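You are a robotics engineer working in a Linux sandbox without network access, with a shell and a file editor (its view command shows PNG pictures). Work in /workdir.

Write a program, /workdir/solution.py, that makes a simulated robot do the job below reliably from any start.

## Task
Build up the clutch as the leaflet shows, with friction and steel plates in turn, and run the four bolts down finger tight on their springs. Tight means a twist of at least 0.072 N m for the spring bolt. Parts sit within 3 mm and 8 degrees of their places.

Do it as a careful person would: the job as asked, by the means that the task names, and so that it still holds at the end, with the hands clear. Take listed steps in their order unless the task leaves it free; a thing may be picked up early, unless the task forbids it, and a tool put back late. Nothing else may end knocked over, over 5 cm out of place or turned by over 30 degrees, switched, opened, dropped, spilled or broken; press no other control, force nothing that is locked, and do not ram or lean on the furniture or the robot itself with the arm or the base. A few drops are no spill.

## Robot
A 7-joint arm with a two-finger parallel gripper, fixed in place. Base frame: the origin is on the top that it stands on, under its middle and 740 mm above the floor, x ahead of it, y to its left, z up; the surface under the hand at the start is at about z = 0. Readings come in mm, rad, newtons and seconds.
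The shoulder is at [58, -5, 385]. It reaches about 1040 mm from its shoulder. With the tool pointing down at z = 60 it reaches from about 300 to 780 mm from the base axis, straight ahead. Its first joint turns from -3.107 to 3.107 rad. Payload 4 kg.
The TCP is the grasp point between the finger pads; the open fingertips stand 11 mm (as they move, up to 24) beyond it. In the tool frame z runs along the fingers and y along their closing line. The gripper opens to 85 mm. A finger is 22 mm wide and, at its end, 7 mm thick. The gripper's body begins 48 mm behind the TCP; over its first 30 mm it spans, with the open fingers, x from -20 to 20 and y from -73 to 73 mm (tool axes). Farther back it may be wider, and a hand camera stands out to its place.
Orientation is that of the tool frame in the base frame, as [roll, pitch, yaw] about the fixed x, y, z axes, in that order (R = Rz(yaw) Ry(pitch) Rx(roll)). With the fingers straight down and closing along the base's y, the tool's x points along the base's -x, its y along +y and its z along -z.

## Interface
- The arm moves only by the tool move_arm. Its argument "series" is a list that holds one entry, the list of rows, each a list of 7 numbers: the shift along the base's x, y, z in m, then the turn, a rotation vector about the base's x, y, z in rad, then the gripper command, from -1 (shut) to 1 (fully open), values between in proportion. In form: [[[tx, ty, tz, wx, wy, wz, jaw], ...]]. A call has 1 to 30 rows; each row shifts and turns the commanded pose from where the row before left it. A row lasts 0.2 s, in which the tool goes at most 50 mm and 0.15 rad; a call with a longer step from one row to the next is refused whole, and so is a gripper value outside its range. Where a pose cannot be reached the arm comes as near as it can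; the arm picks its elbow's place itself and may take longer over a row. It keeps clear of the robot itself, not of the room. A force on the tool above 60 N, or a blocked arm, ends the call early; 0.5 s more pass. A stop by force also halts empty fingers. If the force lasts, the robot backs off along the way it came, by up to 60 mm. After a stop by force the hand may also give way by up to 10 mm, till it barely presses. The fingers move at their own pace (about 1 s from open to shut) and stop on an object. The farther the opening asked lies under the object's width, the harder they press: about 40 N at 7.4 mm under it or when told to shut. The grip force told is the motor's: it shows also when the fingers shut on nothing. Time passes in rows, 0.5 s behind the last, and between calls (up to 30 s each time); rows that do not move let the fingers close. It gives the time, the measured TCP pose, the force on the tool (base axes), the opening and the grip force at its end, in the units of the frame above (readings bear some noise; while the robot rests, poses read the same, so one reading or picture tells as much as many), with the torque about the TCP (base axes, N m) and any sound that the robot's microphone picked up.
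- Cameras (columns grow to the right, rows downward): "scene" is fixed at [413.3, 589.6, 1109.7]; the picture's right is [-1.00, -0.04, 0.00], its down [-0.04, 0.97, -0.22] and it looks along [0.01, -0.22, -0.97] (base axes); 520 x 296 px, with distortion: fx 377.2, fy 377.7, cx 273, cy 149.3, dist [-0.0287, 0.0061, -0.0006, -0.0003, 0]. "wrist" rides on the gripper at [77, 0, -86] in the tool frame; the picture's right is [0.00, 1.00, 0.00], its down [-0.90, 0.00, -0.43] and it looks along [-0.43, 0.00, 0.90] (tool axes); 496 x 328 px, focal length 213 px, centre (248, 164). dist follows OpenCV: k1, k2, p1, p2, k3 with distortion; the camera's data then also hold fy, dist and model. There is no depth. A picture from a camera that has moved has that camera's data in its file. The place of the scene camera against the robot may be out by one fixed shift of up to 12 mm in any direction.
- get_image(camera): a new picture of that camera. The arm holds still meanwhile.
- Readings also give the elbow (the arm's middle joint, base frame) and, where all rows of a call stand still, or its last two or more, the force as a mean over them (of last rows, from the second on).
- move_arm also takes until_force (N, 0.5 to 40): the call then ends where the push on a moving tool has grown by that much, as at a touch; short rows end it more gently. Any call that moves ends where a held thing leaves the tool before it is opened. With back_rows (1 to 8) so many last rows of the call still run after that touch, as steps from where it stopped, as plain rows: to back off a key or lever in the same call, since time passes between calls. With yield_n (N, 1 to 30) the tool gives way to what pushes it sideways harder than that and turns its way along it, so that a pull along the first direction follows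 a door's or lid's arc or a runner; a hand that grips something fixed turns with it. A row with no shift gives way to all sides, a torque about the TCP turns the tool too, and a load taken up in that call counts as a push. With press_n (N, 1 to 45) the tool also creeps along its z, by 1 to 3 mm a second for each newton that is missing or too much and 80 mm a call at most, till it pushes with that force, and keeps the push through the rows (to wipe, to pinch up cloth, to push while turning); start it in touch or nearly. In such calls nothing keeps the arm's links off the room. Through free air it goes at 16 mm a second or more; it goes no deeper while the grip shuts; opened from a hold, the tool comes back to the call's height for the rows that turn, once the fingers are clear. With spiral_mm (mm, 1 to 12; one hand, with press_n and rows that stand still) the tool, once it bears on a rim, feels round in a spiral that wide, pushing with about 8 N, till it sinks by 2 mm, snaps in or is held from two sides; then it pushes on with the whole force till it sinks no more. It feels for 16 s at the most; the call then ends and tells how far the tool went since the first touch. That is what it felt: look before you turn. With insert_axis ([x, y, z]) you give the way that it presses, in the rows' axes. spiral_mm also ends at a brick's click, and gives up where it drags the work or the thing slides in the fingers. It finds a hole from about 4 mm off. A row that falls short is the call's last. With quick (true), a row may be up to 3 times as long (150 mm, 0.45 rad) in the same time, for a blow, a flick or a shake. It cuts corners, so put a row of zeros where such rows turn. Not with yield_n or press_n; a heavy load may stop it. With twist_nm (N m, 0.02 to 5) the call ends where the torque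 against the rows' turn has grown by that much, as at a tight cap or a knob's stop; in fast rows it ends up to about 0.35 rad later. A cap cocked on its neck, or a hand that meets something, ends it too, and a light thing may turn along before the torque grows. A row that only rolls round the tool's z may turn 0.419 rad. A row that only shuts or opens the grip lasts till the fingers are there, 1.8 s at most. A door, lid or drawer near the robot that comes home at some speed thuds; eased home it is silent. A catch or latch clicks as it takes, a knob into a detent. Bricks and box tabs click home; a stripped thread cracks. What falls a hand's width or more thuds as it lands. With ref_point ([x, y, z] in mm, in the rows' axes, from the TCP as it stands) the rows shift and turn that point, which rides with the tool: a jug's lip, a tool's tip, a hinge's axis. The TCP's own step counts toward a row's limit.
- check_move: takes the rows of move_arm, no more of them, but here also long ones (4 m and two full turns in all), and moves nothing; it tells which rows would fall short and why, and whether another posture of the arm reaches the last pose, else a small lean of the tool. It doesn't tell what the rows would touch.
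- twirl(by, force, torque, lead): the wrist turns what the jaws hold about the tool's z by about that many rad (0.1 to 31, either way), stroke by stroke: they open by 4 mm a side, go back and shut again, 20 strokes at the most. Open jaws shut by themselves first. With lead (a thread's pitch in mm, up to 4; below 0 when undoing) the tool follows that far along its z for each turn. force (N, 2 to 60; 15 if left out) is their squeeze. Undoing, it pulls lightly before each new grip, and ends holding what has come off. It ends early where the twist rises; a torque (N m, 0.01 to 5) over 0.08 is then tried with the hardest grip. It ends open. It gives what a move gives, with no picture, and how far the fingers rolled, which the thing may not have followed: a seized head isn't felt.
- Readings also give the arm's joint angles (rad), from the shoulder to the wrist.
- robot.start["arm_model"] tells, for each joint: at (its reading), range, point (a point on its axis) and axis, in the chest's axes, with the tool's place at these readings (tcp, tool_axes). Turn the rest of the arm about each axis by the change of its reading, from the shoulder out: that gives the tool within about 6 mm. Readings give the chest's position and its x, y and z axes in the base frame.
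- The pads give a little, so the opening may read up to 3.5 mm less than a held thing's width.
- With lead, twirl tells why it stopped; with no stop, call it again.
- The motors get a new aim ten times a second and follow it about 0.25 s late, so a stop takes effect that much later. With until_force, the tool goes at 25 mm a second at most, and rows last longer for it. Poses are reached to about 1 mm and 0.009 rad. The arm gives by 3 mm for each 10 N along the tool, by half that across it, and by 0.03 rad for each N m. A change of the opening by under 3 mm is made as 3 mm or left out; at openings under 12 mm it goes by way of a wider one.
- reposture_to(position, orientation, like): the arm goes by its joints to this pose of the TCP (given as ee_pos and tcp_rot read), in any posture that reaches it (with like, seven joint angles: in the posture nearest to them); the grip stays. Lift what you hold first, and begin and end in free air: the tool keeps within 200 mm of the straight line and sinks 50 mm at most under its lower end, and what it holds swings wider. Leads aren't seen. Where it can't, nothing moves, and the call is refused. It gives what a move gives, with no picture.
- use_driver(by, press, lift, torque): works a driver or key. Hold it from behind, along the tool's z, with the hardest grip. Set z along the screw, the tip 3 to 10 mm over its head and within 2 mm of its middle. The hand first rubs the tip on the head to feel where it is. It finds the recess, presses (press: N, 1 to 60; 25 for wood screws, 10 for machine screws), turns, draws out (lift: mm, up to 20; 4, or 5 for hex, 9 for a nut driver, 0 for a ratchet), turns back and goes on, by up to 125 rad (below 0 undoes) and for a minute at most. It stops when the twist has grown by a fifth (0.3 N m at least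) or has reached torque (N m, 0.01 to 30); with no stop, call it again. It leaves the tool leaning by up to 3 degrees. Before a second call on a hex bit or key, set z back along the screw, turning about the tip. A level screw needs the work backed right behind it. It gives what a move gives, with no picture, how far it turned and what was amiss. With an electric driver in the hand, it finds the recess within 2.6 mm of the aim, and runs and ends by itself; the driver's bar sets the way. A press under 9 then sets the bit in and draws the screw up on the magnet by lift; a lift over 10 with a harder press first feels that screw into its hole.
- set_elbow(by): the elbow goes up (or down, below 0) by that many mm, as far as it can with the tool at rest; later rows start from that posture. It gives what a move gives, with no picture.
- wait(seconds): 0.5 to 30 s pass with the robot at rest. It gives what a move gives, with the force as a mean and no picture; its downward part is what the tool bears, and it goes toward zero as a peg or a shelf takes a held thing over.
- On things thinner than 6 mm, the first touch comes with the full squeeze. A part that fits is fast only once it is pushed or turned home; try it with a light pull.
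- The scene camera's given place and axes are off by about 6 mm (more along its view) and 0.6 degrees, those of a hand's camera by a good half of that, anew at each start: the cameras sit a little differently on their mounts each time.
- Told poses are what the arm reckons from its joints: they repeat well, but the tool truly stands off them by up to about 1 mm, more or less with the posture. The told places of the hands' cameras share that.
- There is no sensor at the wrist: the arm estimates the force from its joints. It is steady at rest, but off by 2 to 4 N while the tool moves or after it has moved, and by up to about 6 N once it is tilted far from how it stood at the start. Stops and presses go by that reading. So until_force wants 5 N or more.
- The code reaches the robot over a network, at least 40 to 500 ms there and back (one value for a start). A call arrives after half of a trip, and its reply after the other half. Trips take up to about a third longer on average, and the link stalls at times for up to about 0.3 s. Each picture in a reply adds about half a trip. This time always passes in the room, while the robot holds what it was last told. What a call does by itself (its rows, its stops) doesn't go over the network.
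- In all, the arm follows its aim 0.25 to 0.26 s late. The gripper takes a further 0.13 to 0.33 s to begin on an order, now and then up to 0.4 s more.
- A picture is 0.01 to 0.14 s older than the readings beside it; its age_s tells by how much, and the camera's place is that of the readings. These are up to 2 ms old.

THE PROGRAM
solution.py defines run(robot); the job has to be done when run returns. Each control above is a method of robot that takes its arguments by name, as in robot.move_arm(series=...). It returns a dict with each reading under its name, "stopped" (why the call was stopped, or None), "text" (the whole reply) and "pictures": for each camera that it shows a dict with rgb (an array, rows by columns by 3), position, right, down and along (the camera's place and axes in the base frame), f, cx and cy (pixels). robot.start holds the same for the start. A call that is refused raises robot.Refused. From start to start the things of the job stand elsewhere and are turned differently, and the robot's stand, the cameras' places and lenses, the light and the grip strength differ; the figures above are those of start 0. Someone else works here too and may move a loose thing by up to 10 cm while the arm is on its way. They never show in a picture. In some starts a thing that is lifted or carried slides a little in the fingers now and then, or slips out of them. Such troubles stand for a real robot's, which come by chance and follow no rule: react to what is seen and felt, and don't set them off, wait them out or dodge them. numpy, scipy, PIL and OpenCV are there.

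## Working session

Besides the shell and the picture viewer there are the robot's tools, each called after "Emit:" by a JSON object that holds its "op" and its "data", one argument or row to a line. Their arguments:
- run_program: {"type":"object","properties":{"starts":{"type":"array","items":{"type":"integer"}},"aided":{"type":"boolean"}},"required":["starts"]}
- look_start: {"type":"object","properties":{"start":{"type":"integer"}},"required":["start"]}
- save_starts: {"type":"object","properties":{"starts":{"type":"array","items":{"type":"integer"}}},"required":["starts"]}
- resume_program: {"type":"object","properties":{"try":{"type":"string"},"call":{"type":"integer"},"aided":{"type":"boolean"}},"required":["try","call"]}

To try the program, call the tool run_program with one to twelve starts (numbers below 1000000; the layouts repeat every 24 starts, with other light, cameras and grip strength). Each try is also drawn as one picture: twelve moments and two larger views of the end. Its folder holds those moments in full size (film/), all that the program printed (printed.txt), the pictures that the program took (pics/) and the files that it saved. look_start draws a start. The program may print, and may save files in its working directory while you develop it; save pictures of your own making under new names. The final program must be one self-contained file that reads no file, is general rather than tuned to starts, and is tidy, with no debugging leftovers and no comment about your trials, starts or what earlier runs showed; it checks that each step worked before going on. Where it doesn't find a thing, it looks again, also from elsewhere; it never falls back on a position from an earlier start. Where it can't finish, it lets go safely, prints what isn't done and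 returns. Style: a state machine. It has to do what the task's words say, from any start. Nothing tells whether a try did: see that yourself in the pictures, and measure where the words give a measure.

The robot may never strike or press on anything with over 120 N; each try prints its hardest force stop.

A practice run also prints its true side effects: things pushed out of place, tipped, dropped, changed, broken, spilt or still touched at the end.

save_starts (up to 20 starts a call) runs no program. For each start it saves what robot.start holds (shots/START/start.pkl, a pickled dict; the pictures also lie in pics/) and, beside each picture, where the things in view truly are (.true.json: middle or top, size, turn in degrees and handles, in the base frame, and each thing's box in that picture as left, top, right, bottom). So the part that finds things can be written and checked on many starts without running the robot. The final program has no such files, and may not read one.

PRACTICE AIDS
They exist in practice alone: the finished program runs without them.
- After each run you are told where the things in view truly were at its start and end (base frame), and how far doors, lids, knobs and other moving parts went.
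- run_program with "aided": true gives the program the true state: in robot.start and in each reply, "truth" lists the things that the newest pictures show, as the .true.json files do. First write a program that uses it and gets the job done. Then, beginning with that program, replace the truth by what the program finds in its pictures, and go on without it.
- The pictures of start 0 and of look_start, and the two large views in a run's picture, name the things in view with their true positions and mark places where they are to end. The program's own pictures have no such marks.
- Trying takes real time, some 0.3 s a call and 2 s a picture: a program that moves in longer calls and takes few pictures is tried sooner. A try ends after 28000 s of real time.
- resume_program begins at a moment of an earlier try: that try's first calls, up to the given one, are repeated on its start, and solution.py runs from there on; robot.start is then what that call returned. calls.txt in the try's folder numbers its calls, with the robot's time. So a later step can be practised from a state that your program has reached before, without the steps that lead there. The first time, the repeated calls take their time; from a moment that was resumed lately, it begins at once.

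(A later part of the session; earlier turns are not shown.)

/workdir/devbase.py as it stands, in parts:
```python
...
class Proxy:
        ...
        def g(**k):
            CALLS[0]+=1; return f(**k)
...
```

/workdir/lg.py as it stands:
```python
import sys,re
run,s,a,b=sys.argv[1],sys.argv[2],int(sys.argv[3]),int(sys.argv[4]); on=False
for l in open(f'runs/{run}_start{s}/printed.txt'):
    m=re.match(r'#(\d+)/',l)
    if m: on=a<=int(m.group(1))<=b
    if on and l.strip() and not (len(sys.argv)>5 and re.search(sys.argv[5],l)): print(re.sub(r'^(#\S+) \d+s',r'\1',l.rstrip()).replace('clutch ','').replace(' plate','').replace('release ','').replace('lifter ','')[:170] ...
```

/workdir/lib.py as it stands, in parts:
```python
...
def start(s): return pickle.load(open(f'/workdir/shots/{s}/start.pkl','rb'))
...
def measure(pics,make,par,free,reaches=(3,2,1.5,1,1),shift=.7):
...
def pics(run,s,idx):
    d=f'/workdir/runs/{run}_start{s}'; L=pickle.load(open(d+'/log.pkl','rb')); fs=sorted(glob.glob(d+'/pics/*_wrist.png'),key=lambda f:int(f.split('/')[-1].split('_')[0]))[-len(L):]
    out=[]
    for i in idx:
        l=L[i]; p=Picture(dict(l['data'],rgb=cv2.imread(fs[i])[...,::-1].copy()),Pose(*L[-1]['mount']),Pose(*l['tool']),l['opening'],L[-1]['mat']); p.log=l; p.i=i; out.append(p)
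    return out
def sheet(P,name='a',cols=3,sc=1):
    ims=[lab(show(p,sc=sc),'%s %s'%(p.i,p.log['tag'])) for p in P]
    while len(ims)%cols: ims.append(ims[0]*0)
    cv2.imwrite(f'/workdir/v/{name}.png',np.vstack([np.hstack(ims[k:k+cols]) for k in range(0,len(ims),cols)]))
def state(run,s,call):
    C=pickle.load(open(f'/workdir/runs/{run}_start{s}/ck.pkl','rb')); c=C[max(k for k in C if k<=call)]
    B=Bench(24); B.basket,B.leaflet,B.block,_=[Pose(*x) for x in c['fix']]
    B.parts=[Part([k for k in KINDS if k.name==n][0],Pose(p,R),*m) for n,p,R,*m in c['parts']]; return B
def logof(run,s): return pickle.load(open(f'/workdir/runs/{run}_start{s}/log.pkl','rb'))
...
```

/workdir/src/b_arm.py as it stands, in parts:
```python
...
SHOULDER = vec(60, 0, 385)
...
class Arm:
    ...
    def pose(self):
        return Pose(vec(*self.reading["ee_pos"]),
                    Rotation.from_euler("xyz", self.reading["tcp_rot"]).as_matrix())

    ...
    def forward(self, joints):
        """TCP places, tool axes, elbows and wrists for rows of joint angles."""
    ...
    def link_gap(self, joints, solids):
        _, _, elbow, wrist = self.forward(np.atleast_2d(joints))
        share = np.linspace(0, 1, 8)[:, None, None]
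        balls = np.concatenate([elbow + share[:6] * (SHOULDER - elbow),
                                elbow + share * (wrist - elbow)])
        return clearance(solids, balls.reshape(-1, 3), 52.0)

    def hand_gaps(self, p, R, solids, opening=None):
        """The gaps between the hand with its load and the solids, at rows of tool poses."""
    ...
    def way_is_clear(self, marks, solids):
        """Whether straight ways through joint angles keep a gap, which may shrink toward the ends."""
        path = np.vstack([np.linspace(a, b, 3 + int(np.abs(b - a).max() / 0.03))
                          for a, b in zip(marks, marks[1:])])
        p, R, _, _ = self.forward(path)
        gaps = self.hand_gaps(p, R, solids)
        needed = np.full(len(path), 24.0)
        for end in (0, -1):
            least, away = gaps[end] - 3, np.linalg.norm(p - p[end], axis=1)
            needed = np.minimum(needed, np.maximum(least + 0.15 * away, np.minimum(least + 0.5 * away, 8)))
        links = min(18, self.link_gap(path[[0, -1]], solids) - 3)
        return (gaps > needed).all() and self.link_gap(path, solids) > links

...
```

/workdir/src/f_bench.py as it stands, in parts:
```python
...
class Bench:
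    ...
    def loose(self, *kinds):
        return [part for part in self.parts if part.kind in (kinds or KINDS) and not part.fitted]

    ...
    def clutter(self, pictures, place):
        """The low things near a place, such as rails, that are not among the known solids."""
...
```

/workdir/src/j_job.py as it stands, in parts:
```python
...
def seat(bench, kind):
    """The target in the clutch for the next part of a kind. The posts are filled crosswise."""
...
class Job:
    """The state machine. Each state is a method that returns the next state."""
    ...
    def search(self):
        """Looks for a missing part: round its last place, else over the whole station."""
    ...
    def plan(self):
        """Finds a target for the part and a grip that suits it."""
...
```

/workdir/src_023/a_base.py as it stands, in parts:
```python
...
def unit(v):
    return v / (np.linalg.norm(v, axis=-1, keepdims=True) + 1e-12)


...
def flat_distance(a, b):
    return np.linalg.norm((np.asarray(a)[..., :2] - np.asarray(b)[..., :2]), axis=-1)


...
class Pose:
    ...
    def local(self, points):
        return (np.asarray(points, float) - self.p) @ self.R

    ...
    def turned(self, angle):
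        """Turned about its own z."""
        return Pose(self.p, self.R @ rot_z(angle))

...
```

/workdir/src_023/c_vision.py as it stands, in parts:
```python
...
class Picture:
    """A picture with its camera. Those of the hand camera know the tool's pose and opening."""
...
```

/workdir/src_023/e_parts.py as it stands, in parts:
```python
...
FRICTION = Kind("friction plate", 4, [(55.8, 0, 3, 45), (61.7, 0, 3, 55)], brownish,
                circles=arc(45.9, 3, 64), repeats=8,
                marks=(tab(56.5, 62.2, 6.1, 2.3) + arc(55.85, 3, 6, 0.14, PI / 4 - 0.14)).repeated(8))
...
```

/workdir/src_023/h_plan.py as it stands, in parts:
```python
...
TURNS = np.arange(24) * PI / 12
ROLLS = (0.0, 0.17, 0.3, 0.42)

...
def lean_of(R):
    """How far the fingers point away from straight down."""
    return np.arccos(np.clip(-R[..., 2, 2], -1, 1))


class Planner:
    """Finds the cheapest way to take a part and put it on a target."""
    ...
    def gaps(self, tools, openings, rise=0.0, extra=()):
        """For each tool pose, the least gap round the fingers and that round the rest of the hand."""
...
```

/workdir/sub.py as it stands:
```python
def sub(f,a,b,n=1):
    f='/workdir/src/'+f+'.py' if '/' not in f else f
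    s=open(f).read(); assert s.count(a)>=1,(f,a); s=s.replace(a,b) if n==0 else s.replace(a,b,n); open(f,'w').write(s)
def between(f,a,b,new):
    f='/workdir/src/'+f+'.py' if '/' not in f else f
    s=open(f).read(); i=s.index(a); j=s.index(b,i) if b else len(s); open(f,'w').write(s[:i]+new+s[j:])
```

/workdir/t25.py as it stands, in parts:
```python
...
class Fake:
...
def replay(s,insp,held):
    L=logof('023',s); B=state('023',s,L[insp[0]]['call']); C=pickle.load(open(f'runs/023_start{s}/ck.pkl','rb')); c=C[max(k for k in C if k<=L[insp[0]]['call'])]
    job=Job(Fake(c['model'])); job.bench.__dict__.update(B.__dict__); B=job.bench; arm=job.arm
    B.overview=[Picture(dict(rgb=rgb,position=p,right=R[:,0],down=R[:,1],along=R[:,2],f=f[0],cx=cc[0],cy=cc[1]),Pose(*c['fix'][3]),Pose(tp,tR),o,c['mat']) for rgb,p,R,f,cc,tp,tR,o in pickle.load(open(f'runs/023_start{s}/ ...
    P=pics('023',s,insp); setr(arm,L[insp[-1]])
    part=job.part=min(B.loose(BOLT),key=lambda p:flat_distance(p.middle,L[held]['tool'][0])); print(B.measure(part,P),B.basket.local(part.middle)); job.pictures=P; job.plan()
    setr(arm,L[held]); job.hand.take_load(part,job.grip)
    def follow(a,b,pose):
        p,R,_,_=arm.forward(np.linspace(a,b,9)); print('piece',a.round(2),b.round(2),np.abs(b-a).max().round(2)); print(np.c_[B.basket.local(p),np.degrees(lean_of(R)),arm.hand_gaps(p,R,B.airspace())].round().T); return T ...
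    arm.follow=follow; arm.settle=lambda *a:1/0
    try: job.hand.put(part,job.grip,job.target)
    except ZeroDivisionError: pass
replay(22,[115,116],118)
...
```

View /workdir/v/a.png

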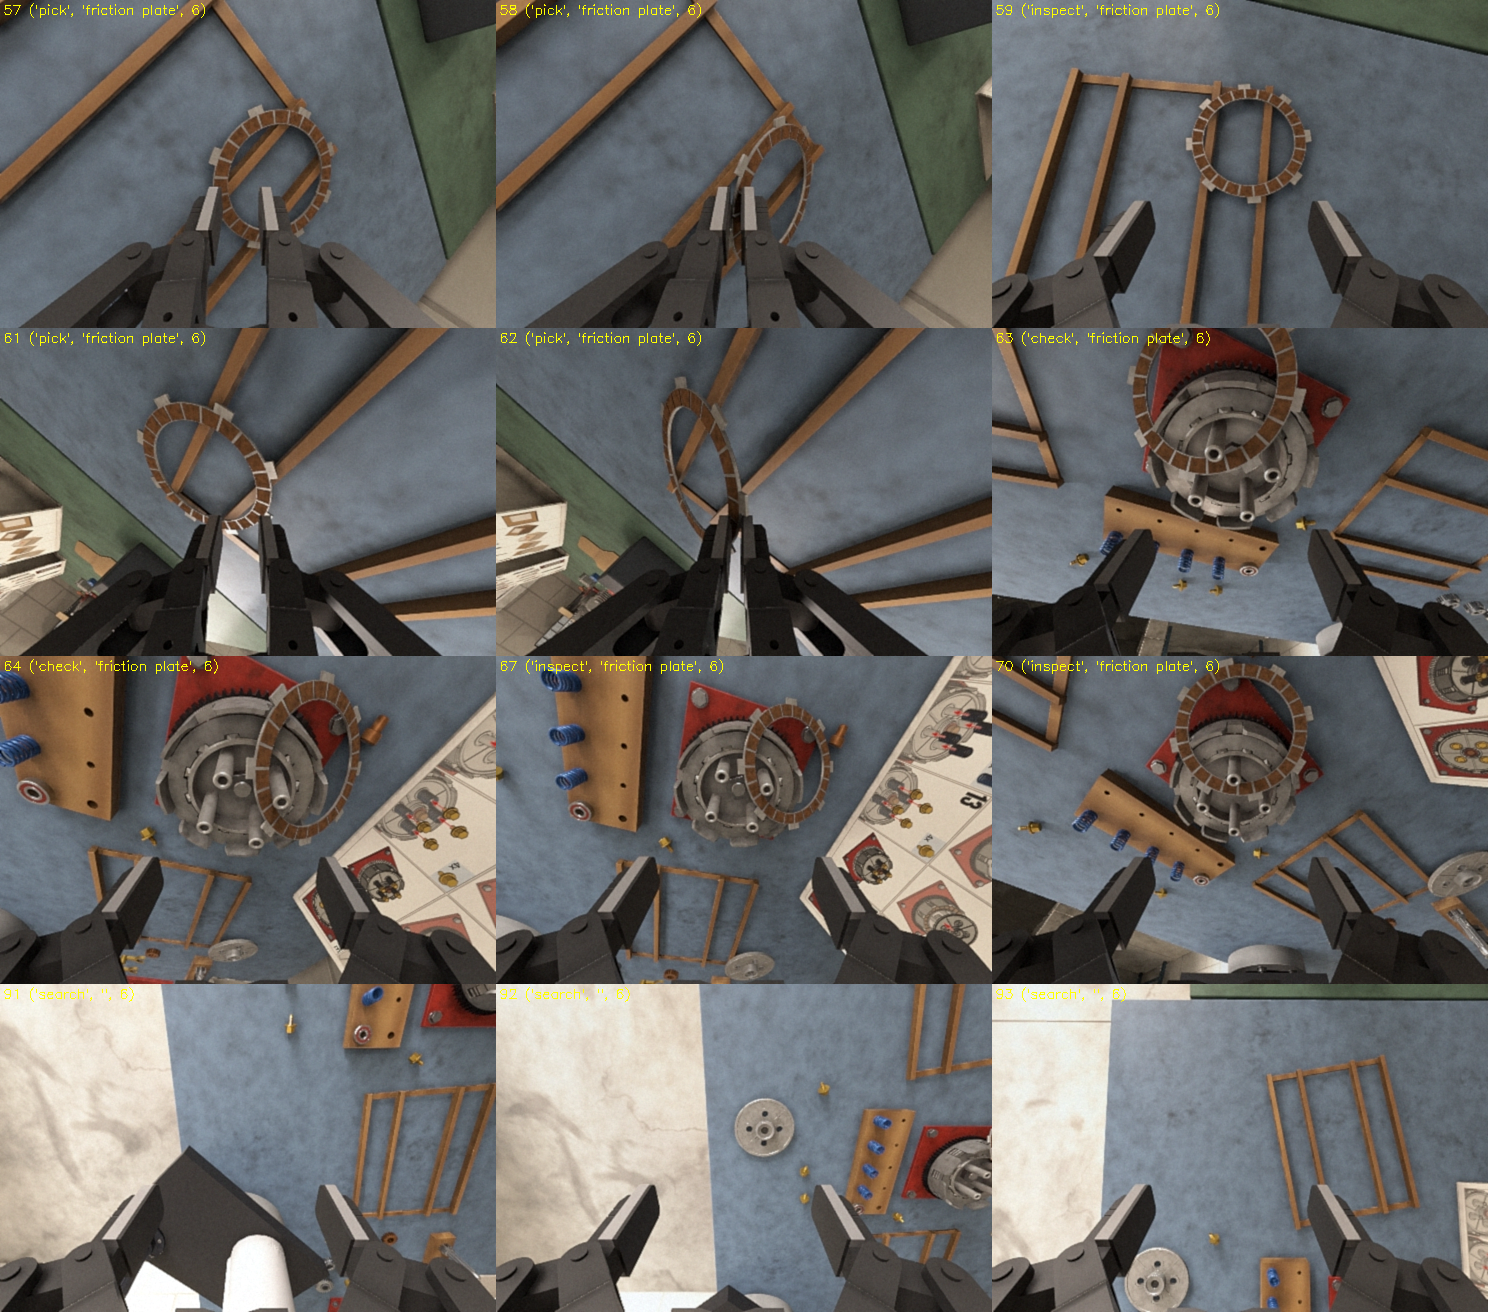

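```bash
cd /workdir && python - <<'E'
import glob,re
for d in sorted(glob.glob('runs/0[12]*_start*')):
    if d<'runs/015': continue
    L=[l.rstrip() for l in open(d+'/printed.txt') if l.strip()]
    for i,l in enumerate(L):
        m=re.search(r'plan (\w+) \S+ w (\S+) \S+ lean (\S+)',l)
        if m and float(m.group(3))>12:
            h=[x for x in L[max(0,i-4):i] if '=====' in x]
            if h and ('friction' in h[-1] or 'steel' in h[-1]):
                nx=[re.sub(r'^\S+ \S+ ','',x).replace(' plate','')[:62] for x in L[i+1:i+8] if ' hold ' in x or '!!' in x]
                print(d[5:],h[-1].split('=====')[1][:44],m.group(2),m.group(3),'|'.join(x for x in nx[:2]))
E
```

```text
015_start0  6 friction plate [390.3 114.1 13.6] tilt 0  11.70 14.77 hold friction 0.49 [1.6 -0.6 -1.1 | 0.4 -0.3 1.9]|hold friction 0.54 [0.1 0.2 0.5 | -0.1 0.2 0.1]
015_start16  3 steel plate [-196.7 163.8 13.5] tilt 0 2 14.00 15.05 hold steel 0.81 [-0.0 0.7 1.0 | -0.3 -0.2 -0.3]|hold steel 0.78 [-0.2 -0.7 -1.0 | 0.0 -0.2 0.1]
015_start16  4 friction plate [369.5 -28.4 14.3] tilt 0  11.70 25.01 hold friction 0.51 [-1.4 0.7 -0.7 | -0.3 -0.5 0.3]|hold friction 0.55 [1.0 -0.6 0.7 | 0.2 -0.0 -0.0]
015_start16  5 steel plate [-345.2 164.8 13.0] tilt 0 2 14.50 19.98 hold steel 0.68 [0.1 0.7 -0.0 | -0.0 -0.4 -0.3]|hold steel 0.68 [-0.4 -0.9 -0.1 | -0.2 0.1 -0.7]
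015_start4  3 steel plate [-227.8 107.6 13.4] tilt 0 2 14.50 14.66 hold steel 0.31 [-1.6 0.3 -1.0 | -0.6 -3.1 -0.5]|hold steel 0.19 [-1.2 -0.2 -0.7 | -0.7 -3.1 1.2]
015_start4  3 steel plate [-375.3 92.9 13.1] tilt 0 2 14.50 19.76 
015_start4  3 steel plate [-374.4 92.1 13.2] tilt 0 2 14.50 14.74 hold steel 0.31 [-0.4 -0.4 1.7 | -0.5 3.0 1.2]
016_start0  6 friction plate [390.3 114.0 12.7] tilt 0  11.70 14.81 hold friction 31 0.55 0.55 [-0.2 -0.8 -0.7 | -0.1 1.0 0.3] 11.|hold friction 1 0.74 0.74 [0.8 0.3 -0.7 | -0.0 -0.9 -0.2] 11.5
016_start1  3 steel plate [-207.0 128.6 13.9] tilt 0 2 14.00 20.12 hold steel 1 0.75 0.75 [0.5 -0.6 0.9 | -0.2 -0.2 0.1] 12.40|hold steel 1 0.77 0.77 [0.9 0.0 0.3 | -1.8 0.0 0.5] 12.40
016_start10  3 steel plate [-208.1 104.9 13.0] tilt 0 2 14.00 19.74 hold steel 1 0.73 0.73 [-0.6 -1.1 0.1 | -0.1 -0.4 0.3] 12.70|hold steel 1 0.71 0.71 [0.1 0.2 0.1 | -0.2 -0.2 -0.1] 12.70
016_start10  5 steel plate [-356.2 109.7 13.5] tilt 0 2 14.50 19.60 hold steel 1 0.79 0.79 [0.2 -0.8 0.6 | -0.1 -0.6 -0.5] 14.80|hold steel 1 0.85 0.85 [0.5 -0.1 -0.9 | -0.0 0.4 0.1] 14.80
016_start11  1 steel plate [-216.5 31.2 13.6] tilt 1 2 14.50 15.45 hold steel 1 0.81 0.81 [1.0 0.4 0.3 | -0.3 -0.3 -0.8] 14.30|hold steel 1 0.68 0.68 [0.4 -0.1 -0.4 | 0.3 -0.1 0.4] 14.30
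016_start11  6 friction plate [369.7 115.1 13.3] tilt 1  11.70 20.35 hold friction 31 0.37 0.37 [1.6 -0.4 -2.2 | 0.5 1.6 1.2] 11.60|hold friction 1 0.74 0.74 [0.1 -0.1 0.2 | -0.4 0.4 -0.1] 11.60
016_start12  3 steel plate [-195.6 94.7 12.9] tilt 0 2 14.00 20.24 hold steel 1 0.78 0.78 [-0.3 -0.3 0.4 | -0.2 -0.3 -0.1] 12.30|hold steel 1 0.78 0.78 [0.6 -0.3 -0.6 | 0.0 0.2 0.0] 12.30
016_start16  3 steel plate [-196.7 163.5 13.1] tilt 0 2 14.00 15.18 hold steel 1 0.78 0.78 [-0.0 0.5 0.3 | 0.0 -0.2 -0.0] 13.30|hold steel 1 0.75 0.75 [0.1 -0.1 0.1 | 0.0 -0.2 0.2] 13.30
016_start16  4 friction plate [369.5 -27.8 13.8] tilt 0  11.70 25.18 hold friction 1 0.77 0.77 [0.6 -0.3 -0.8 | -0.1 -0.1 0.0] 11.6|hold friction 1 0.78 0.78 [-0.5 0.1 0.0 | 0.2 0.2 0.1] 11.60
016_start16  5 steel plate [-345.3 164.8 13.3] tilt 0 2 14.50 20.09 hold steel 1 0.77 0.77 [0.7 0.4 -0.1 | -0.3 -0.3 -0.5] 14.80|!! put ('steel', 5) tcp [119.6 360.1 111.2] w 34.50
016_start19  3 steel plate [-349.2 146.5 13.6] tilt 0 2 14.50 19.83 hold steel 1 0.75 0.75 [0.6 0.3 0.7 | -0.4 -0.4 -0.4] 14.70|hold steel 1 0.76 0.76 [-1.1 -0.1 0.4 | -0.1 0.2 0.1] 14.70
016_start19  4 friction plate [367.6 -87.1 14.8] tilt 2  18.10 34.82 hold friction 31 0.40 0.40 [-1.4 1.3 2.2 | -1.8 -0.3 0.9] 16.0|hold friction 31 0.36 0.36 [0.1 1.3 0.4 | 0.6 1.0 0.2] 16.00
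016_start19  5 steel plate [-201.2 148.0 13.7] tilt 0 2 14.00 15.15 hold steel 1 0.77 0.77 [0.1 0.6 0.1 | -0.2 -0.3 -0.0] 12.40|hold steel 1 0.65 0.65 [0.1 -0.2 -0.2 | 0.3 -0.1 0.1] 12.40
016_start21  3 steel plate [-230.1 94.4 13.3] tilt 0 2 14.00 15.00 hold steel 1 0.83 0.83 [-0.3 -0.6 0.3 | -0.2 -0.3 -0.3] 12.40|hold steel 1 0.75 0.75 [-0.1 -0.1 -0.2 | 0.2 -0.0 0.3] 12.40
016_start21  5 steel plate [-376.6 71.3 13.3] tilt 0 2 14.50 15.06 hold steel 1 0.76 0.76 [0.3 -0.5 0.3 | -0.1 -0.3 -0.7] 14.80|hold steel 1 0.79 0.79 [0.3 0.5 -0.6 | 0.1 0.2 0.2] 14.80
016_start4  3 steel plate [-227.7 107.7 13.0] tilt 1 2 14.00 15.36 hold steel 1 0.73 0.73 [-0.1 -0.6 1.2 | -1.3 -0.0 -0.0] 12.80|hold steel 31 0.38 0.56 [0.2 -0.2 2.8 | -4.4 -0.1 0.8] 13.20
016_start7  4 friction plate [399.1 106.9 13.0] tilt 0  11.70 14.94 hold friction 1 0.73 0.73 [0.5 -0.1 -0.4 | 0.2 -0.0 -0.2] 11.6|hold friction 1 0.78 0.78 [0.0 -0.1 -0.6 | -0.4 0.1 0.1] 11.60
016_start8  0 friction plate [260.2 138.3 13.2] tilt 0  11.70 14.91 hold friction 1 0.77 0.77 [-0.5 0.6 -0.3 | -0.2 -0.1 -0.4] 11.|hold friction 1 0.76 0.76 [1.0 -0.2 -1.1 | -0.1 0.5 -0.3] 11.5
016_start8  6 friction plate [410.0 80.0 14.0] tilt 1 2 11.70 14.68 hold friction 1 0.81 0.81 [-0.2 0.5 -0.1 | -0.6 -0.0 -0.8] 11.|hold friction 1 0.71 0.71 [-0.4 -0.7 0.5 | 0.7 -0.1 -0.1] 11.5
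018_start19  4 friction plate [367.6 -87.2 13.5] tilt 0  12.06 17.88 hold friction 1 0.80 0.80 [-0.9 0.6 -1.0 | 0.2 -0.2 2.0] 11.50|hold friction 1 0.79 0.79 [-0.3 0.2 -0.2 | 0.5 -0.3 0.1] 11.50
018_start19  5 steel plate [-201.2 148.2 13.0] tilt 0 2 14.00 15.00 hold steel 1 0.78 0.78 [-0.2 0.5 -1.1 | -0.0 -0.2 -0.0] 12.40|hold steel 1 0.66 0.66 [0.1 -0.6 0.8 | 0.2 -0.0 0.3] 12.40
021_start12  3 steel plate [-195.6 94.4 13.0] tilt 0 2 14.00 25.00 hold steel 1 0.77 0.77 [-0.2 -0.5 0.1 | -0.1 -0.3 -0.1] 13.20|hold steel 1 0.78 0.78 [0.1 -0.6 -0.2 | 0.0 0.2 0.0] 13.20
021_start12  4 friction plate [0.5 -1.1 65.7] tilt 2 2 17.76 14.05 hold friction 31 0.49 0.49 [0.4 -0.6 -2.2 | -1.8 0.2 0.1] 16.5|hold friction 31 0.54 0.54 [0.2 -1.0 -1.7 | -1.6 0.2 -0.2] 16.
021_start12  5 steel plate [-343.4 89.1 13.0] tilt 0 2 14.50 25.00 hold steel 1 0.73 0.73 [0.9 -0.2 -0.0 | -0.4 -0.2 -0.7] 14.30|hold steel 1 0.75 0.75 [0.4 0.0 0.2 | 0.2 0.2 -0.2] 14.30
023_start13  3 steel plate [-229.6 100.6 13.0] tilt 0 2 14.00 15.00 hold steel 1 0.80 0.80 [0.3 0.5 1.9 | -1.9 -0.2 0.2] 12.40|hold steel 1 0.77 0.77 [-0.2 -0.9 -0.3 | 0.1 0.0 -0.3] 12.40
023_start13  4 friction plate [398.1 28.4 13.5] tilt 0 2 12.06 17.88 hold friction 1 0.78 0.78 [-1.2 1.2 0.3 | -0.3 -0.1 0.9] 11.60|hold friction 1 0.78 0.78 [-0.2 -0.6 0.0 | 0.5 0.1 0.1] 11.60
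023_start13  5 steel plate [-377.3 89.3 13.0] tilt 0 2 14.50 30.00 hold steel 1 0.78 0.78 [0.8 0.1 -1.0 | -0.9 -0.1 -1.5] 14.00|hold steel 1 0.75 0.75 [0.7 -0.2 -0.2 | -0.1 0.1 -0.2] 14.00
023_start14  0 friction plate [278.1 111.1 13.5] tilt 0  11.70 15.00 hold friction 1 0.81 0.81 [-0.1 -0.4 -0.3 | -0.3 -0.2 -0.3] 11|hold friction 1 0.78 0.78 [0.1 0.1 -0.4 | -0.1 -0.1 -0.2] 11.6
023_start14  6 friction plate [430.3 62.7 13.5] tilt 0 2 11.70 15.00 hold friction 1 0.79 0.79 [-0.4 -0.3 -0.3 | -0.6 -0.1 -1.1] 11|hold friction 1 0.80 0.80 [-0.1 0.1 -0.4 | 0.1 -0.1 0.0] 11.60
023_start15  3 steel plate [-202.7 97.5 13.0] tilt 0 2 14.00 30.00 hold steel 1 0.73 0.73 [0.2 0.2 0.4 | -0.1 -0.3 -0.0] 13.30|hold steel 1 0.80 0.80 [-0.4 -0.6 -0.7 | -0.2 -0.0 -0.2] 13.30
023_start15  5 steel plate [-350.2 89.2 13.0] tilt 0 2 14.50 20.00 hold steel 1 0.70 0.70 [-0.0 0.2 0.6 | 0.3 -0.3 0.4] 14.80|hold steel 1 0.82 0.82 [-0.4 0.2 -0.7 | 0.1 0.1 0.1] 14.80
023_start17  3 steel plate [-229.2 148.1 13.0] tilt 0 2 14.00 30.00 hold steel 1 0.78 0.78 [0.1 -0.3 0.7 | 0.0 -0.5 0.2] 13.10|hold steel 1 0.87 0.87 [-0.3 -0.3 -0.7 | -0.3 0.3 -0.3] 13.10
023_start17  5 steel plate [-375.5 120.1 13.0] tilt 0 2 14.50 25.00 hold steel 1 0.75 0.75 [2.2 0.1 -0.2 | -0.7 0.1 -1.7] 14.50|hold steel 1 0.72 0.72 [-1.0 0.6 0.2 | 0.4 0.1 -0.0] 14.50
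023_start18  4 friction plate [375.8 141.9 13.5] tilt 0  12.04 13.93 hold friction 1 0.81 0.81 [-0.4 0.2 0.0 | 0.3 -0.2 1.1] 11.70|hold friction 1 0.75 0.75 [-0.8 -0.1 0.0 | -0.1 0.2 0.3] 11.70
023_start18  5 steel plate [-386.3 90.0 14.0] tilt 0 2 14.50 14.75 hold steel 1 0.75 0.75 [-0.2 0.6 0.3 | -0.0 -0.3 0.0] 14.80|hold steel 1 0.77 0.77 [-0.7 -0.3 0.4 | -0.0 -0.1 0.1] 14.80
023_start18  6 friction plate [403.9 -11.5 13.5] tilt 0  11.91 28.12 hold friction 31 0.16 0.17 [1.9 0.2 -0.5 | -1.8 -9.5 0.5] 8.20|!! put ('friction', 6) tcp [352.0 16.5 74.3] w 0.00
023_start18  6 friction plate [405.1 -25.9 13.5] tilt 0  11.91 28.12 hold friction 31 0.17 0.23 [-0.1 -0.9 1.8 | -1.8 9.3 1.5] 6.60|!! put ('friction', 6) tcp [-23.5 -39.2 146.9] w 0.00
023_start2  3 steel plate [-228.1 89.8 13.0] tilt 0 2 14.00 20.00 hold steel 1 0.84 0.84 [-0.2 -0.5 0.6 | 0.1 -0.3 -0.0] 12.90|hold steel 1 0.74 0.74 [0.1 0.1 -0.2 | -0.1 -0.0 0.1] 12.90
023_start2  5 steel plate [-376.3 80.6 13.0] tilt 0 2 14.50 15.00 hold steel 1 0.65 0.65 [-2.6 -0.4 0.7 | 0.7 -0.2 2.9] 14.70|hold steel 1 0.78 0.78 [0.5 -0.0 0.6 | 1.7 -0.7 1.3] 14.50
023_start22  4 friction plate [260.2 116.7 13.5] tilt 0  11.70 15.00 hold friction 1 0.84 0.84 [0.8 0.3 -0.9 | -0.0 -0.1 -0.1] 11.5|hold friction 1 0.75 0.75 [0.4 -0.2 -0.7 | -0.0 0.2 -0.2] 11.5
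023_start22  6 friction plate [406.6 63.5 13.5] tilt 0 2 11.70 15.00 hold friction 1 0.79 0.79 [-0.6 0.1 -1.6 | -0.4 -0.2 -0.5] 11.|hold friction 1 0.75 0.75 [0.5 -0.3 0.8 | -0.1 0.0 0.0] 11.50
023_start23  3 steel plate [-204.0 108.9 13.0] tilt 0 2 14.00 15.00 hold steel 1 0.70 0.70 [-0.0 -0.3 0.3 | -0.3 -0.3 0.2] 12.20|hold steel 1 0.78 0.78 [0.3 0.8 0.5 | -4.2 -0.0 0.9] 12.20
023_start23  5 steel plate [-351.4 121.5 13.0] tilt 0 2 14.50 15.00 hold steel 1 0.71 0.71 [0.9 0.1 0.7 | -0.3 -0.5 -1.0] 14.80|hold steel 1 0.73 0.73 [-0.3 1.0 -0.8 | -0.2 0.1 -0.5] 14.80
023_start3  3 steel plate [-193.6 118.4 13.0] tilt 0 2 14.00 15.00 hold steel 1 0.76 0.76 [0.1 -0.5 -0.0 | -0.1 -0.3 0.0] 12.40|hold steel 1 0.74 0.74 [-0.2 0.0 0.0 | 0.1 0.1 0.1] 12.40
023_start3  4 friction plate [396.0 -61.0 13.5] tilt 0  12.04 13.93 hold friction 31 0.15 0.15 [-1.1 -0.7 1.3 | -0.3 -2.8 -0.4] 11|!! put ('friction', 4) tcp [345.1 -52.1 73.4] w 0.00
023_start3  4 friction plate [391.3 -64.6 13.5] tilt 0  12.04 13.93 hold friction 1 0.83 0.83 [1.0 -1.2 0.0 | -0.1 0.2 0.4] 11.60|hold friction 1 0.74 0.74 [0.2 0.5 -1.0 | -0.1 -0.2 0.1] 11.60
023_start3  5 steel plate [-341.1 130.7 13.0] tilt 0 2 14.50 15.00 hold steel 31 0.26 0.37 [5.7 0.1 0.6 | 0.7 8.2 0.2] 12.80|hold steel 31 0.24 0.31 [6.2 -0.1 0.2 | -0.2 8.3 0.0] 12.80
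023_start5  3 steel plate [-239.4 153.5 13.0] tilt 0 2 14.00 20.00 hold steel 1 0.77 0.77 [-0.0 0.3 0.1 | -0.2 -0.4 -0.1] 12.90|hold steel 1 0.70 0.70 [0.0 -0.1 -0.1 | 0.1 0.2 0.1] 12.90
023_start5  4 friction plate [354.0 -39.8 13.5] tilt 0  12.06 17.19 hold friction 1 0.80 0.80 [0.7 -1.7 -1.7 | -0.0 0.1 -0.1] 11.5|hold friction 1 0.81 0.81 [-0.3 1.0 1.8 | 0.2 -0.1 0.1] 11.50
023_start5  5 steel plate [-385.3 130.2 13.0] tilt 0 2 14.50 20.00 hold steel 1 0.67 0.67 [1.3 0.5 -0.5 | -0.4 -0.3 -1.0] 14.70|hold steel 1 0.77 0.77 [-0.4 -0.2 0.9 | -0.2 0.3 -0.1] 14.70
023_start5  6 friction plate [399.6 109.6 13.5] tilt 0  12.06 17.19 hold friction 1 0.82 0.82 [0.5 0.9 0.3 | -0.2 -0.0 0.6] 11.50|hold friction 1 0.81 0.81 [-0.1 -0.6 0.1 | 0.3 0.0 0.1] 11.50
023_start6  3 steel plate [-227.1 177.1 13.0] tilt 0 2 14.00 20.00 hold steel 1 0.67 0.67 [-0.3 0.6 0.1 | -0.2 -0.3 -0.2] 12.40|hold steel 1 0.76 0.76 [0.4 -0.1 0.2 | 0.2 -0.0 0.5] 12.40
023_start6  4 friction plate [367.6 -45.0 13.5] tilt 0  12.06 22.66 hold friction 22 0.55 0.76 [3.3 -2.4 -1.9 | -0.1 0.0 0.8] 12.0|hold friction 7 0.50 0.72 [-1.5 1.2 3.3 | -0.6 0.0 -0.0] 12.00
023_start6  5 steel plate [-373.3 155.3 13.0] tilt 0 2 14.50 25.00 hold steel 1 0.71 0.71 [-1.2 0.2 -0.1 | -0.4 -0.2 -0.4] 14.80|hold steel 1 0.75 0.75 [0.4 0.5 -0.2 | 0.1 0.1 -0.1] 14.80
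023_start6  6 friction plate [375.9 111.8 13.5] tilt 0  12.06 17.19 hold friction 31 0.56 0.56 [0.6 1.7 -1.4 | 1.7 0.1 0.3] 11.60|hold friction 1 0.80 0.80 [-0.4 -0.2 0.4 | 0.5 -0.3 -0.1] 11.6
023_start9  0 friction plate [271.9 106.4 13.5] tilt 0  11.70 15.00 hold friction 1 0.80 0.80 [-0.6 0.4 0.0 | 0.5 -0.2 0.8] 11.60|hold friction 1 0.80 0.80 [0.4 0.7 0.3 | -0.3 0.2 0.0] 11.60
023_start9  6 friction plate [423.8 71.8 13.5] tilt 0 2 11.70 15.00 hold friction 1 0.79 0.79 [0.8 -0.9 -0.4 | -0.4 -0.1 0.2] 11.6|hold friction 1 0.80 0.80 [0.2 0.3 -0.5 | -0.4 -2.2 0.6] 11.20
```

```bash
cd /workdir && cat >> t25.py <<'E'
E
python - <<'E'
s=open('/workdir/t25.py').read()
s=s.replace("arm.follow=follow;","""w=arm.way_is_clear
    def wic(marks,solids):
        ok=w(marks,solids); path=np.vstack([np.linspace(a,b,6) for a,b in zip(marks,marks[1:])]); p,R,_,_=arm.forward(path)
        print(ok,arm.hand_gaps(p,R,solids).round().astype(int),round(arm.link_gap(path,solids))); return ok
    arm.way_is_clear=wic; arm.follow=follow;""").replace("except ZeroDivisionError","except (ZeroDivisionError,NoWay)")
exec(s)
E
```

```text
True [91.61409553  1.0549195   8.02424581]
False [ 12 -20  13  12  10   8] 115
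False [ 12 -19  30  37  43  50  50  42  34  25  17   8] 115
False [ 12  13  13  14  17  22  22 -15  18  27  17   8] 115
False [12 13 13 14 17 22 22 -7 28 51 50 50 50 42 34 25 17  8] 115
False [12 13 13 14 17 22 22  8 -7  8 28 51 51 51 51 50 50 50 50 42 34 25 17  8] 115
False [ 12 -11  44  61  75  90  90  74  58  41  25   8] 115
False [12  9 13 24 39 54 54 10 25 44 26  8] 115
False [12  9 13 24 39 54 54 25 54 90 90 90 90 74 58 41 25  8] 115
False [12  9 13 24 39 54 54 32 25 36 55 76 76 90 90 90 90 90 90 74 58 41 25  8] 115
False [ 12 -14  60  91 115 140 140 114  87  61  34   8] 115
False [12  6 26 47 70 96 96 51 48 66 38  8] 115
False [ 12   6  26  47  70  96  96  74  89 132 140 140 140 114  87  61  34   8] 115
False [ 12   6  26  47  70  96  96  79  74  80  90 110 110 133 140 140 140 140 140 114  87  61  34   8] 115
False [ 12 -11  83 128 163 200 200 162 123  84  46   8] 115
False [ 12  12  36  72 109 148 148 101  76  93  51   8] 115
False [ 12  12  36  72 109 148 148 134 143 176 200 200 200 162 123  84  46   8] 115
False [ 12  12  36  72 109 148 148 137 134 138 143 156 156 176 200 200 200 200 200 162 123  84  46   8] 115
False [ 12   2 117 176 226 280 280 225 169 113  59   8] 115
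False [ 12  14  65 119 170 223 223 167 120 115  68   8] 115
False [ 12  14  65 119 170 223 223 215 220 243 281 280 280 225 169 113  59   8] 115
False [ 12  14  65 119 170 223 223 216 215 217 220 229 229 243 261 281 281 280 280 225 169 113  59   8] 115
False [ 12  23 150 225 290 343 343 287 213 141  72   8] 115
False [ 12  21 100 170 234 288 288 231 165 140  81   8] 115
False [ 12  21 100 170 234 288 288 289 299 316 337 343 343 287 213 141  72   8] 115
False [ 12  21 100 170 234 288 288 286 289 297 299 306 306 316 330 337 340 343 343 287 213 141  72   8] 115
True [  0.94262472 207.78813931  10.13520295]
False [ 15  -5 -14 -17 -11  11] 99
False [15  5  7 13 31 56 56 47 38 30 21 11] 99
False [15 23 31 39 46 54 54 26 10 -4 -4 11] 99
True [15 23 31 39 46 54 54 36 31 29 37 56 56 47 38 30 21 11] 99
piece [ 1.13  0.78  0.02  2.16 -0.7   0.29 -0.74] [ 1.11  0.67  0.    2.16 -0.48  0.38 -0.97] 0.23
[[ -0.   0.   1.   1.   1.   1.   1.   0.  -0.]
 [204. 204. 205. 205. 205. 205. 204. 204. 203.]
 [ 71.  76.  81.  86.  91.  96. 100. 105. 110.]
 [ 10.  10.  10.  10.  10.  10.  10.  10.  10.]
 [-18. -15. -10.  -7.  -3.   1.   6.  10.  15.]]
piece [ 1.11  0.67  0.    2.16 -0.48  0.38 -0.97] [ 1.13  0.84  0.    2.26  1.54 -0.68 -0.07] 2.02
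[[ -0.  -1.  14.  39.  66.  88.  97.  87.  56.]
 [203. 165. 138. 130. 142. 174. 223. 281. 341.]
 [110.  97.  91.  88.  87.  88.  91.  98. 110.]
 [ 10.   4.   8.  13.  18.  23.  27.  33.  39.]
 [ 15.  20.  34.  31.  29.  31.  35.  42.  56.]]
piece [ 1.13  0.84  0.    2.26  1.54 -0.68 -0.07] [ 1.13  0.98  0.    2.23  1.4  -0.69  0.11] 0.17
[[ 56.  57.  57.  57.  57.  57.  57.  57.  56.]
 [341. 341. 341. 341. 341. 341. 341. 341. 341.]
 [110. 105.  99.  94.  88.  83.  77.  71.  66.]
 [ 39.  39.  39.  39.  39.  39.  39.  39.  39.]
 [ 56.  50.  45.  40.  34.  28.  23.  17.  11.]]
```

```bash
cd /workdir && cat > p5.py <<'E'
from sub import *
sub('b_arm','''            least, away = gaps[end] - 3, np.linalg.norm(p - p[end], axis=1)
            needed = np.minimum(needed, np.maximum(least + 0.15 * away, np.minimum(least + 0.5 * away, 8)))
''','''            least = min(gaps[end] - 3, gaps[end] / 2 + 1)
            least = np.minimum(least + 0.5 * np.linalg.norm(p - p[end], axis=1), max(least, 3))
            needed = np.minimum(needed, least + 0.15 * flat_distance(p, p[end]))
''')
sub('h_plan','ROLLS = (0.0, 0.17, 0.3, 0.42)','ROLLS = (0.0, 0.17, 0.3)')
E
python p5.py; python t25.py | grep -A3 piece; cat > t26.py <<'E'
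exec(open('/workdir/t25.py').read().split('def replay')[0])
def mkjob(run,s,i):
    L=logof(run,s); B=state(run,s,L[i]['call']); C=pickle.load(open(f'runs/{run}_start{s}/ck.pkl','rb')); c=C[max(k for k in C if k<=L[i]['call'])]
    job=Job(Fake(c['model'])); job.bench.__dict__.update(B.__dict__); B=job.bench; B.rests=c.get('rests',[]); job.eyes.mount=Pose(*c['fix'][3]); job.eyes.mat=c['mat']
    B.overview=[Picture(dict(rgb=rgb,position=p,right=R[:,0],down=R[:,1],along=R[:,2],f=f[0],cx=cc[0],cy=cc[1]),Pose(*c['fix'][3]),Pose(tp,tR),o,c['mat']) for rgb,p,R,f,cc,tp,tR,o in pickle.load(open(f'runs/{run}_start{s}/ov.pkl','rb'))]
    setr(job.arm,L[i]); return job,L
E
cat >> lib.py <<'E'
class Fake0:
    class Refused(Exception): pass
    def __init__(s,st): s.start=st
def setr(arm,l):
    arm.reading=dict(ee_pos=l['tool'][0],tcp_rot=Rotation.from_matrix(l['tool'][1]).as_euler('xyz'),grip_width=l['opening'],stopped=None); arm.reading['joint angles']=l['q']
def mkjob(run,s,i):
    L=logof(run,s); B=state(run,s,L[i]['call']); C=pickle.load(open(f'/workdir/runs/{run}_start{s}/ck.pkl','rb')); c=C[max(k for k in C if k<=L[i]['call'])]
    job=Job(Fake0(c['model'])); job.bench.__dict__.update(B.__dict__); B=job.bench; B.rests=c.get('rests',[]); job.eyes.mount=Pose(*c['fix'][3]); job.eyes.mat=c['mat']
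    B.overview=[Picture(dict(rgb=rgb,position=p,right=R[:,0],down=R[:,1],along=R[:,2],f=f[0],cx=cc[0],cy=cc[1]),Pose(*c['fix'][3]),Pose(tp,tR),o,c['mat']) for rgb,p,R,f,cc,tp,tR,o in pickle.load(open(f'/workdir/runs/{run}_start{s}/ov.pkl','rb'))]
    setr(job.arm,L[i]); return job,L
E
cat > t26.py <<'E'
exec(open('/workdir/lib.py').read())
job,L=mkjob('023',18,56); B=job.bench; P=pics('023',18,[55,56]); part=job.part=B.loose(FRICTION)[0]; B.measure(part,P); p0=part.pose
out=unit((p0.p-SHOULDER)*[1,1,0])
for d in (0,20,40,60):
  for yaw in (0,0.2,0.4,0.6):
    part.pose=Pose(p0.p+d*out,p0.R).turned(yaw); t0=time.time()
    pl=Planner(job.arm,B,part,[B.clutter(P,part.middle)] if d==0 else []); g=pl.plan(seat(B,FRICTION))
    print(round(flat_distance(part.pose.p,SHOULDER)),yaw,g and (round(g.pinch.width,2),round(np.degrees(lean_of(g.start.R@g.hold.R))),g.hold.local(g.pinch.frame.p).round(1)),'%.0fs'%(time.time()-t0),pl.work)
E
python t26.py
```

```text
piece [ 0.44  0.79 -0.08  2.21  1.31  0.31  0.57] [ 0.5   0.56 -0.    2.19  0.67  0.4   1.23] 0.67
[[ 96.  92.  90.  88.  87.  88.  89.  92.  95.]
 [  1.   1.   1.   1.   1.   1.   1.   1.   1.]
 [ 72.  82.  93. 103. 113. 122. 132. 141. 150.]
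--
piece [ 0.5   0.56 -0.    2.19  0.67  0.4   1.23] [-0.49  0.71 -0.    1.81  0.24  0.83  0.57] 0.99
[[  95.   51.   10.  -26.  -57.  -83. -103. -119. -130.]
 [   1.   20.   46.   76.  110.  147.  185.  225.  264.]
 [ 150.  150.  150.  150.  150.  149.  149.  150.  150.]
--
piece [-0.49  0.71 -0.    1.81  0.24  0.83  0.57] [-0.49  0.88 -0.    1.82  0.3   0.65  0.5 ] 0.18
[[-130. -131. -132. -132. -132. -132. -132. -131. -130.]
 [ 264.  264.  264.  264.  264.  264.  264.  264.  264.]
 [ 150.  140.  129.  119.  109.   99.   88.   78.   68.]
--
piece [ 1.13  0.78  0.02  2.16 -0.7   0.29 -0.74] [ 1.11  0.67  0.    2.16 -0.48  0.38 -0.97] 0.23
[[ -0.   0.   1.   1.   1.   1.   1.   0.  -0.]
 [204. 204. 205. 205. 205. 205. 204. 204. 203.]
 [ 71.  76.  81.  86.  91.  96. 100. 105. 110.]
--
piece [ 1.11  0.67  0.    2.16 -0.48  0.38 -0.97] [ 1.13  0.84  0.    2.26  1.54 -0.68 -0.07] 2.02
[[ -0.  -1.  14.  39.  66.  88.  97.  87.  56.]
 [203. 165. 138. 130. 142. 174. 223. 281. 341.]
 [110.  97.  91.  88.  87.  88.  91.  98. 110.]
--
piece [ 1.13  0.84  0.    2.26  1.54 -0.68 -0.07] [ 1.13  0.98  0.    2.23  1.4  -0.69  0.11] 0.17
[[ 56.  57.  57.  57.  57.  57.  57.  57.  56.]
 [341. 341. 341. 341. 341. 341. 341. 341. 341.]
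 [110. 105.  99.  94.  88.  83.  77.  71.  66.]
916 0 (np.float64(12.06), 34, array([-0. ,  0. , 21.2])) 2s 3556
916 0.2 (np.float64(12.04), 36, array([ 0. , -0. , 21.2])) 2s 2876
916 0.4 (np.float64(17.6), 30, array([ 0. ,  0. , 22.6])) 3s 4724
916 0.6 (np.float64(17.76), 36, array([ 0. , -0. , 22.6])) 3s 4668
936 0 (np.float64(11.7), 45, array([-0. ,  0. , 18.2])) 1s 1580
936 0.2 (np.float64(11.7), 45, array([-0. ,  0. , 18.2])) 2s 1640
936 0.4 (np.float64(11.7), 45, array([-0. ,  0. , 18.2])) 1s 1516
936 0.6 (np.float64(11.7), 45, array([-0. ,  0. , 18.2])) 2s 1958
956 0 (np.float64(11.7), 50, array([ 0. , -0. , 18.2])) 1s 822
956 0.2 (np.float64(11.7), 50, array([ 0. , -0. , 18.2])) 1s 1196
956 0.4 (np.float64(11.7), 50, array([ 0. , -0. , 18.2])) 1s 728
956 0.6 (np.float64(11.7), 50, array([ 0. , -0. , 18.2])) 1s 1444
976 0 (np.float64(12.04), 51, array([-0. , -0. , 22.7])) 0s 150
976 0.2 (np.float64(17.76), 51, array([-0. ,  0. , 22.6])) 1s 816
976 0.4 (np.float64(17.76), 51, array([-0. ,  0. , 22.6])) 0s 220
976 0.6 (np.float64(12.04), 51, array([-0. ,  0. , 21.2])) 1s 286
```

```bash
cd /workdir && python lg.py 023 3 165 260 | cut -c1-150; python lg.py 023 9 415 500 | cut -c1-150; python - <<'E'
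exec(open('/workdir/lib.py').read())
P=pics('023',3,[47,48,58,59,60,63])+pics('023',9,[120,121,122,125,127,128]); sheet(P)
E
```

```text
#167/47 hover friction 0.74 [0.4 0.7 -0.2 | -0.0 0.1 0.2]
#170/47 grip 11.60 12.04 [0.4 -1.0 -0.5 | -0.1 -0.0 -0.1]
#173/48 hold friction 31 0.15 0.15 [-1.1 -0.7 1.3 | -0.3 -2.8 -0.4] 11.20
#174/48 !! put ('friction', 4) tcp [345.1 -52.1 73.4] w 0.00
Trouble: the part slipped out of the fingers
#184/50 measure friction 2 0.68 [391.3 -64.6 13.5] 0.00
#184/50 ===== 4 friction [391.3 -64.6 13.5] tilt 0 2
      T friction [391.4 -64.0 14.0] yaw -169 tilt 0
#184/50 plan basket 0.00 w 12.04 22.04 lean 13.93 [-0.0 0.0 16.7] t 1.38
#187/51 hover friction 0.74 [0.4 1.0 -0.5 | 0.0 0.0 0.1]
#190/51 grip 11.60 12.04 [0.5 0.4 0.3 | -0.0 -0.1 -0.2]
#193/52 hold friction 1 0.83 0.83 [1.0 -1.2 0.0 | -0.1 0.2 0.4] 11.60
#197/53 hold friction 1 0.74 0.74 [0.2 0.5 -1.0 | -0.1 -0.2 0.1] 11.60
#197/53 drift 0.86 [-0.8 -0.2 -0.2 | 0.0 0.0 0.0]
#200/53 down False [0.1 0.7 -0.9 | -0.1 0.2 0.0] [1.6 -1.6 1.1]
#207/55 seat friction 0.66 0.80 [-0.4 -0.2 -0.0 | 0.0 0.2 0.4]
#207/55 check friction True False choose
#211/57 measure steel 2 0.82 [-341.1 130.7 13.0] 0.00
#211/57 ===== 5 steel [-341.1 130.7 13.0] tilt 0 2
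      T steel [-341.7 131.5 13.0] yaw -152 tilt 0
#211/57 plan basket 0.00 w 14.50 24.50 lean 15.00 [-0.0 -0.0 19.6] t 5.26
#214/58 hover steel 0.74 [0.4 -0.4 0.7 | -0.2 -0.2 0.1]
#217/58 grip 14.00 14.50 [-0.8 -0.9 1.0 | 0.2 0.2 -0.3]
#220/59 hold steel 31 0.26 0.37 [5.7 0.1 0.6 | 0.7 8.2 0.2] 12.80
#224/60 hold steel 31 0.24 0.31 [6.2 -0.1 0.2 | -0.2 8.3 0.0] 12.80
#224/60 !! put ('steel', 5) tcp [5.4 48.1 127.8] w 12.80
Trouble: the steel is not seen in the fingers
#227/61 hold steel 31 0.20 0.31 [-4.2 -0.3 -0.3 | 0.8 -15.1 0.4] 12.80
#227/61 !! put ('steel', 5) tcp [5.3 47.9 128.1] w 12.80
Trouble: the steel is not seen in the fingers
#230/62 hold steel 31 0.28 0.29 [6.1 0.5 -0.4 | -0.6 8.6 -1.8] 12.80
#230/62 !! put ('steel', 5) tcp [4.8 48.0 127.6] w 12.80
Trouble: the steel is not seen in the fingers
#236/62 down False [0.0 0.4 0.7 | -0.1 0.2 -0.1] [0.5 -1.0 3.6]
#243/64 measure steel 2 0.90 [-202.8 -43.5 13.0] 0.00
#243/64 ===== 5 steel [-202.8 -43.5 13.0] tilt 0 2
      T steel [-202.5 -43.0 13.0] yaw -95 tilt 0
#243/64 plan basket 0.00 w 14.50 24.50 lean 0.00 [0.0 0.0 16.6] t 0.36
#246/65 hover steel 0.86 [0.4 0.3 0.4 | -0.1 0.1 -0.1]
#249/65 grip 14.40 14.50 [-0.9 0.6 0.7 | 0.2 -0.2 0.2]
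#252/66 hold steel 1 0.74 0.74 [-0.0 -0.4 0.3 | -0.0 -0.0 0.3] 14.40
#256/67 hold steel 1 0.74 0.74 [-0.1 -0.3 -0.4 | -0.1 0.0 -0.4] 14.40
#256/67 drift 0.82 [0.3 -0.2 0.7 | 0.0 0.0 0.1]
#260/67 down False [0.9 -0.4 -0.5 | -0.1 0.2 -0.1] [1.5 -0.1 0.4]
#418/119 measure spring 2 0.81 [87.2 182.0 33.5] 0.00
#418/119 ===== 13 spring [87.2 182.0 33.5] tilt 0 2
      T spring [87.7 181.4 34.0] yaw -178 tilt 0
#418/119 plan basket 0.00 w 17.00 27.00 lean 10.00 [-0.0 0.0 17.1] t 1.03
#421/120 hover spring 0.85 [-0.3 0.5 0.0 | 0.0 0.0 0.0]
#425/120 grip 17.20 17.00 [0.3 -0.3 0.2 | -0.1 0.1 0.1]
#428/121 hold spring 2 0.82 0.82 [1.0 0.3 -0.1 | 0.0 0.0 0.0] 17.20
#430/122 hold spring 2 0.22 0.26 [-12.0 -0.7 2.7 | -0.0 -34.1 0.0] 16.80
#430/122 !! put ('spring', 13) tcp [21.1 -22.3 142.4] w 16.80
Trouble: the spring is not seen in the fingers
#433/123 hold spring 2 0.24 0.28 [-11.3 -0.1 2.8 | 0.0 -31.9 0.0] 16.80
#433/123 !! put ('spring', 13) tcp [21.4 -21.8 142.0] w 16.80
Trouble: the spring is not seen in the fingers
#436/124 hold spring 2 0.23 0.27 [-11.7 -0.4 2.9 | 0.0 -33.1 0.0] 16.80
#436/124 !! put ('spring', 13) tcp [21.2 -22.0 142.0] w 16.80
Trouble: the spring is not seen in the fingers
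#441/124 down False [-0.1 0.3 1.3 | -0.2 -0.0 -0.2] [0.8 1.2 0.2]
#448/126 measure spring 2 0.90 [-189.9 281.4 8.5] 90.00
#448/126 ===== 13 spring [-189.9 281.4 8.5] tilt 90 2
      T spring [-190.4 280.5 9.0] yaw 104 tilt 90
#448/126 plan bench 0.00 w 17.00 27.00 lean 40.00 [7.0 -0.0 17.1] t 0.93
#451/127 hover spring 0.69 [0.4 -0.2 0.0 | -0.0 0.0 1.0]
#454/127 grip 16.80 17.00 [0.4 0.4 -0.5 | -0.0 -0.1 -0.1]
#457/128 hold spring 2 0.62 0.62 [-1.1 0.1 0.0 | 0.0 0.0 0.0] 16.80
#465/128 down False [-0.4 -0.6 0.6 | 0.1 0.2 -0.2] [3.7 1.1 -4.4]
#475/130 measure spring 2 0.85 [-185.1 283.5 13.5] 0.00
#475/130 ===== 13 spring [-185.1 283.5 13.5] tilt 0 2
      T spring [-184.7 283.3 14.0] yaw 166 tilt 0
#475/130 plan basket 0.00 w 17.00 27.00 lean 0.00 [0.0 0.0 17.1] t 0.69
#478/131 hover spring 0.89 [-0.0 0.1 0.0 | 0.0 0.0 0.0]
#481/131 grip 17.20 17.00 [1.0 0.3 0.1 | 0.2 0.0 0.1]
#484/132 hold spring 2 0.93 0.93 [-0.3 0.2 -0.1 | 0.0 0.0 0.0] 17.20
#486/132 !! put ('spring', 13) tcp [-141.8 152.5 150.4] w 0.00
Trouble: the part slipped out of the fingers
#493/134 measure spring 2 0.89 [-158.2 148.1 13.5] 0.00
#493/134 ===== 13 spring [-158.2 148.1 13.5] tilt 0 2
      T spring [-157.6 147.6 14.0] yaw -178 tilt 180
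#493/134 plan basket 0.00 w 17.00 27.00 lean 0.00 [0.0 0.0 18.6] t 0.80
#496/135 hover spring 0.89 [0.7 -0.3 0.0 | 0.0 0.0 0.0]
#499/135 grip 17.20 17.00 [-1.0 0.3 -0.1 | 0.2 -0.1 0.0]
```

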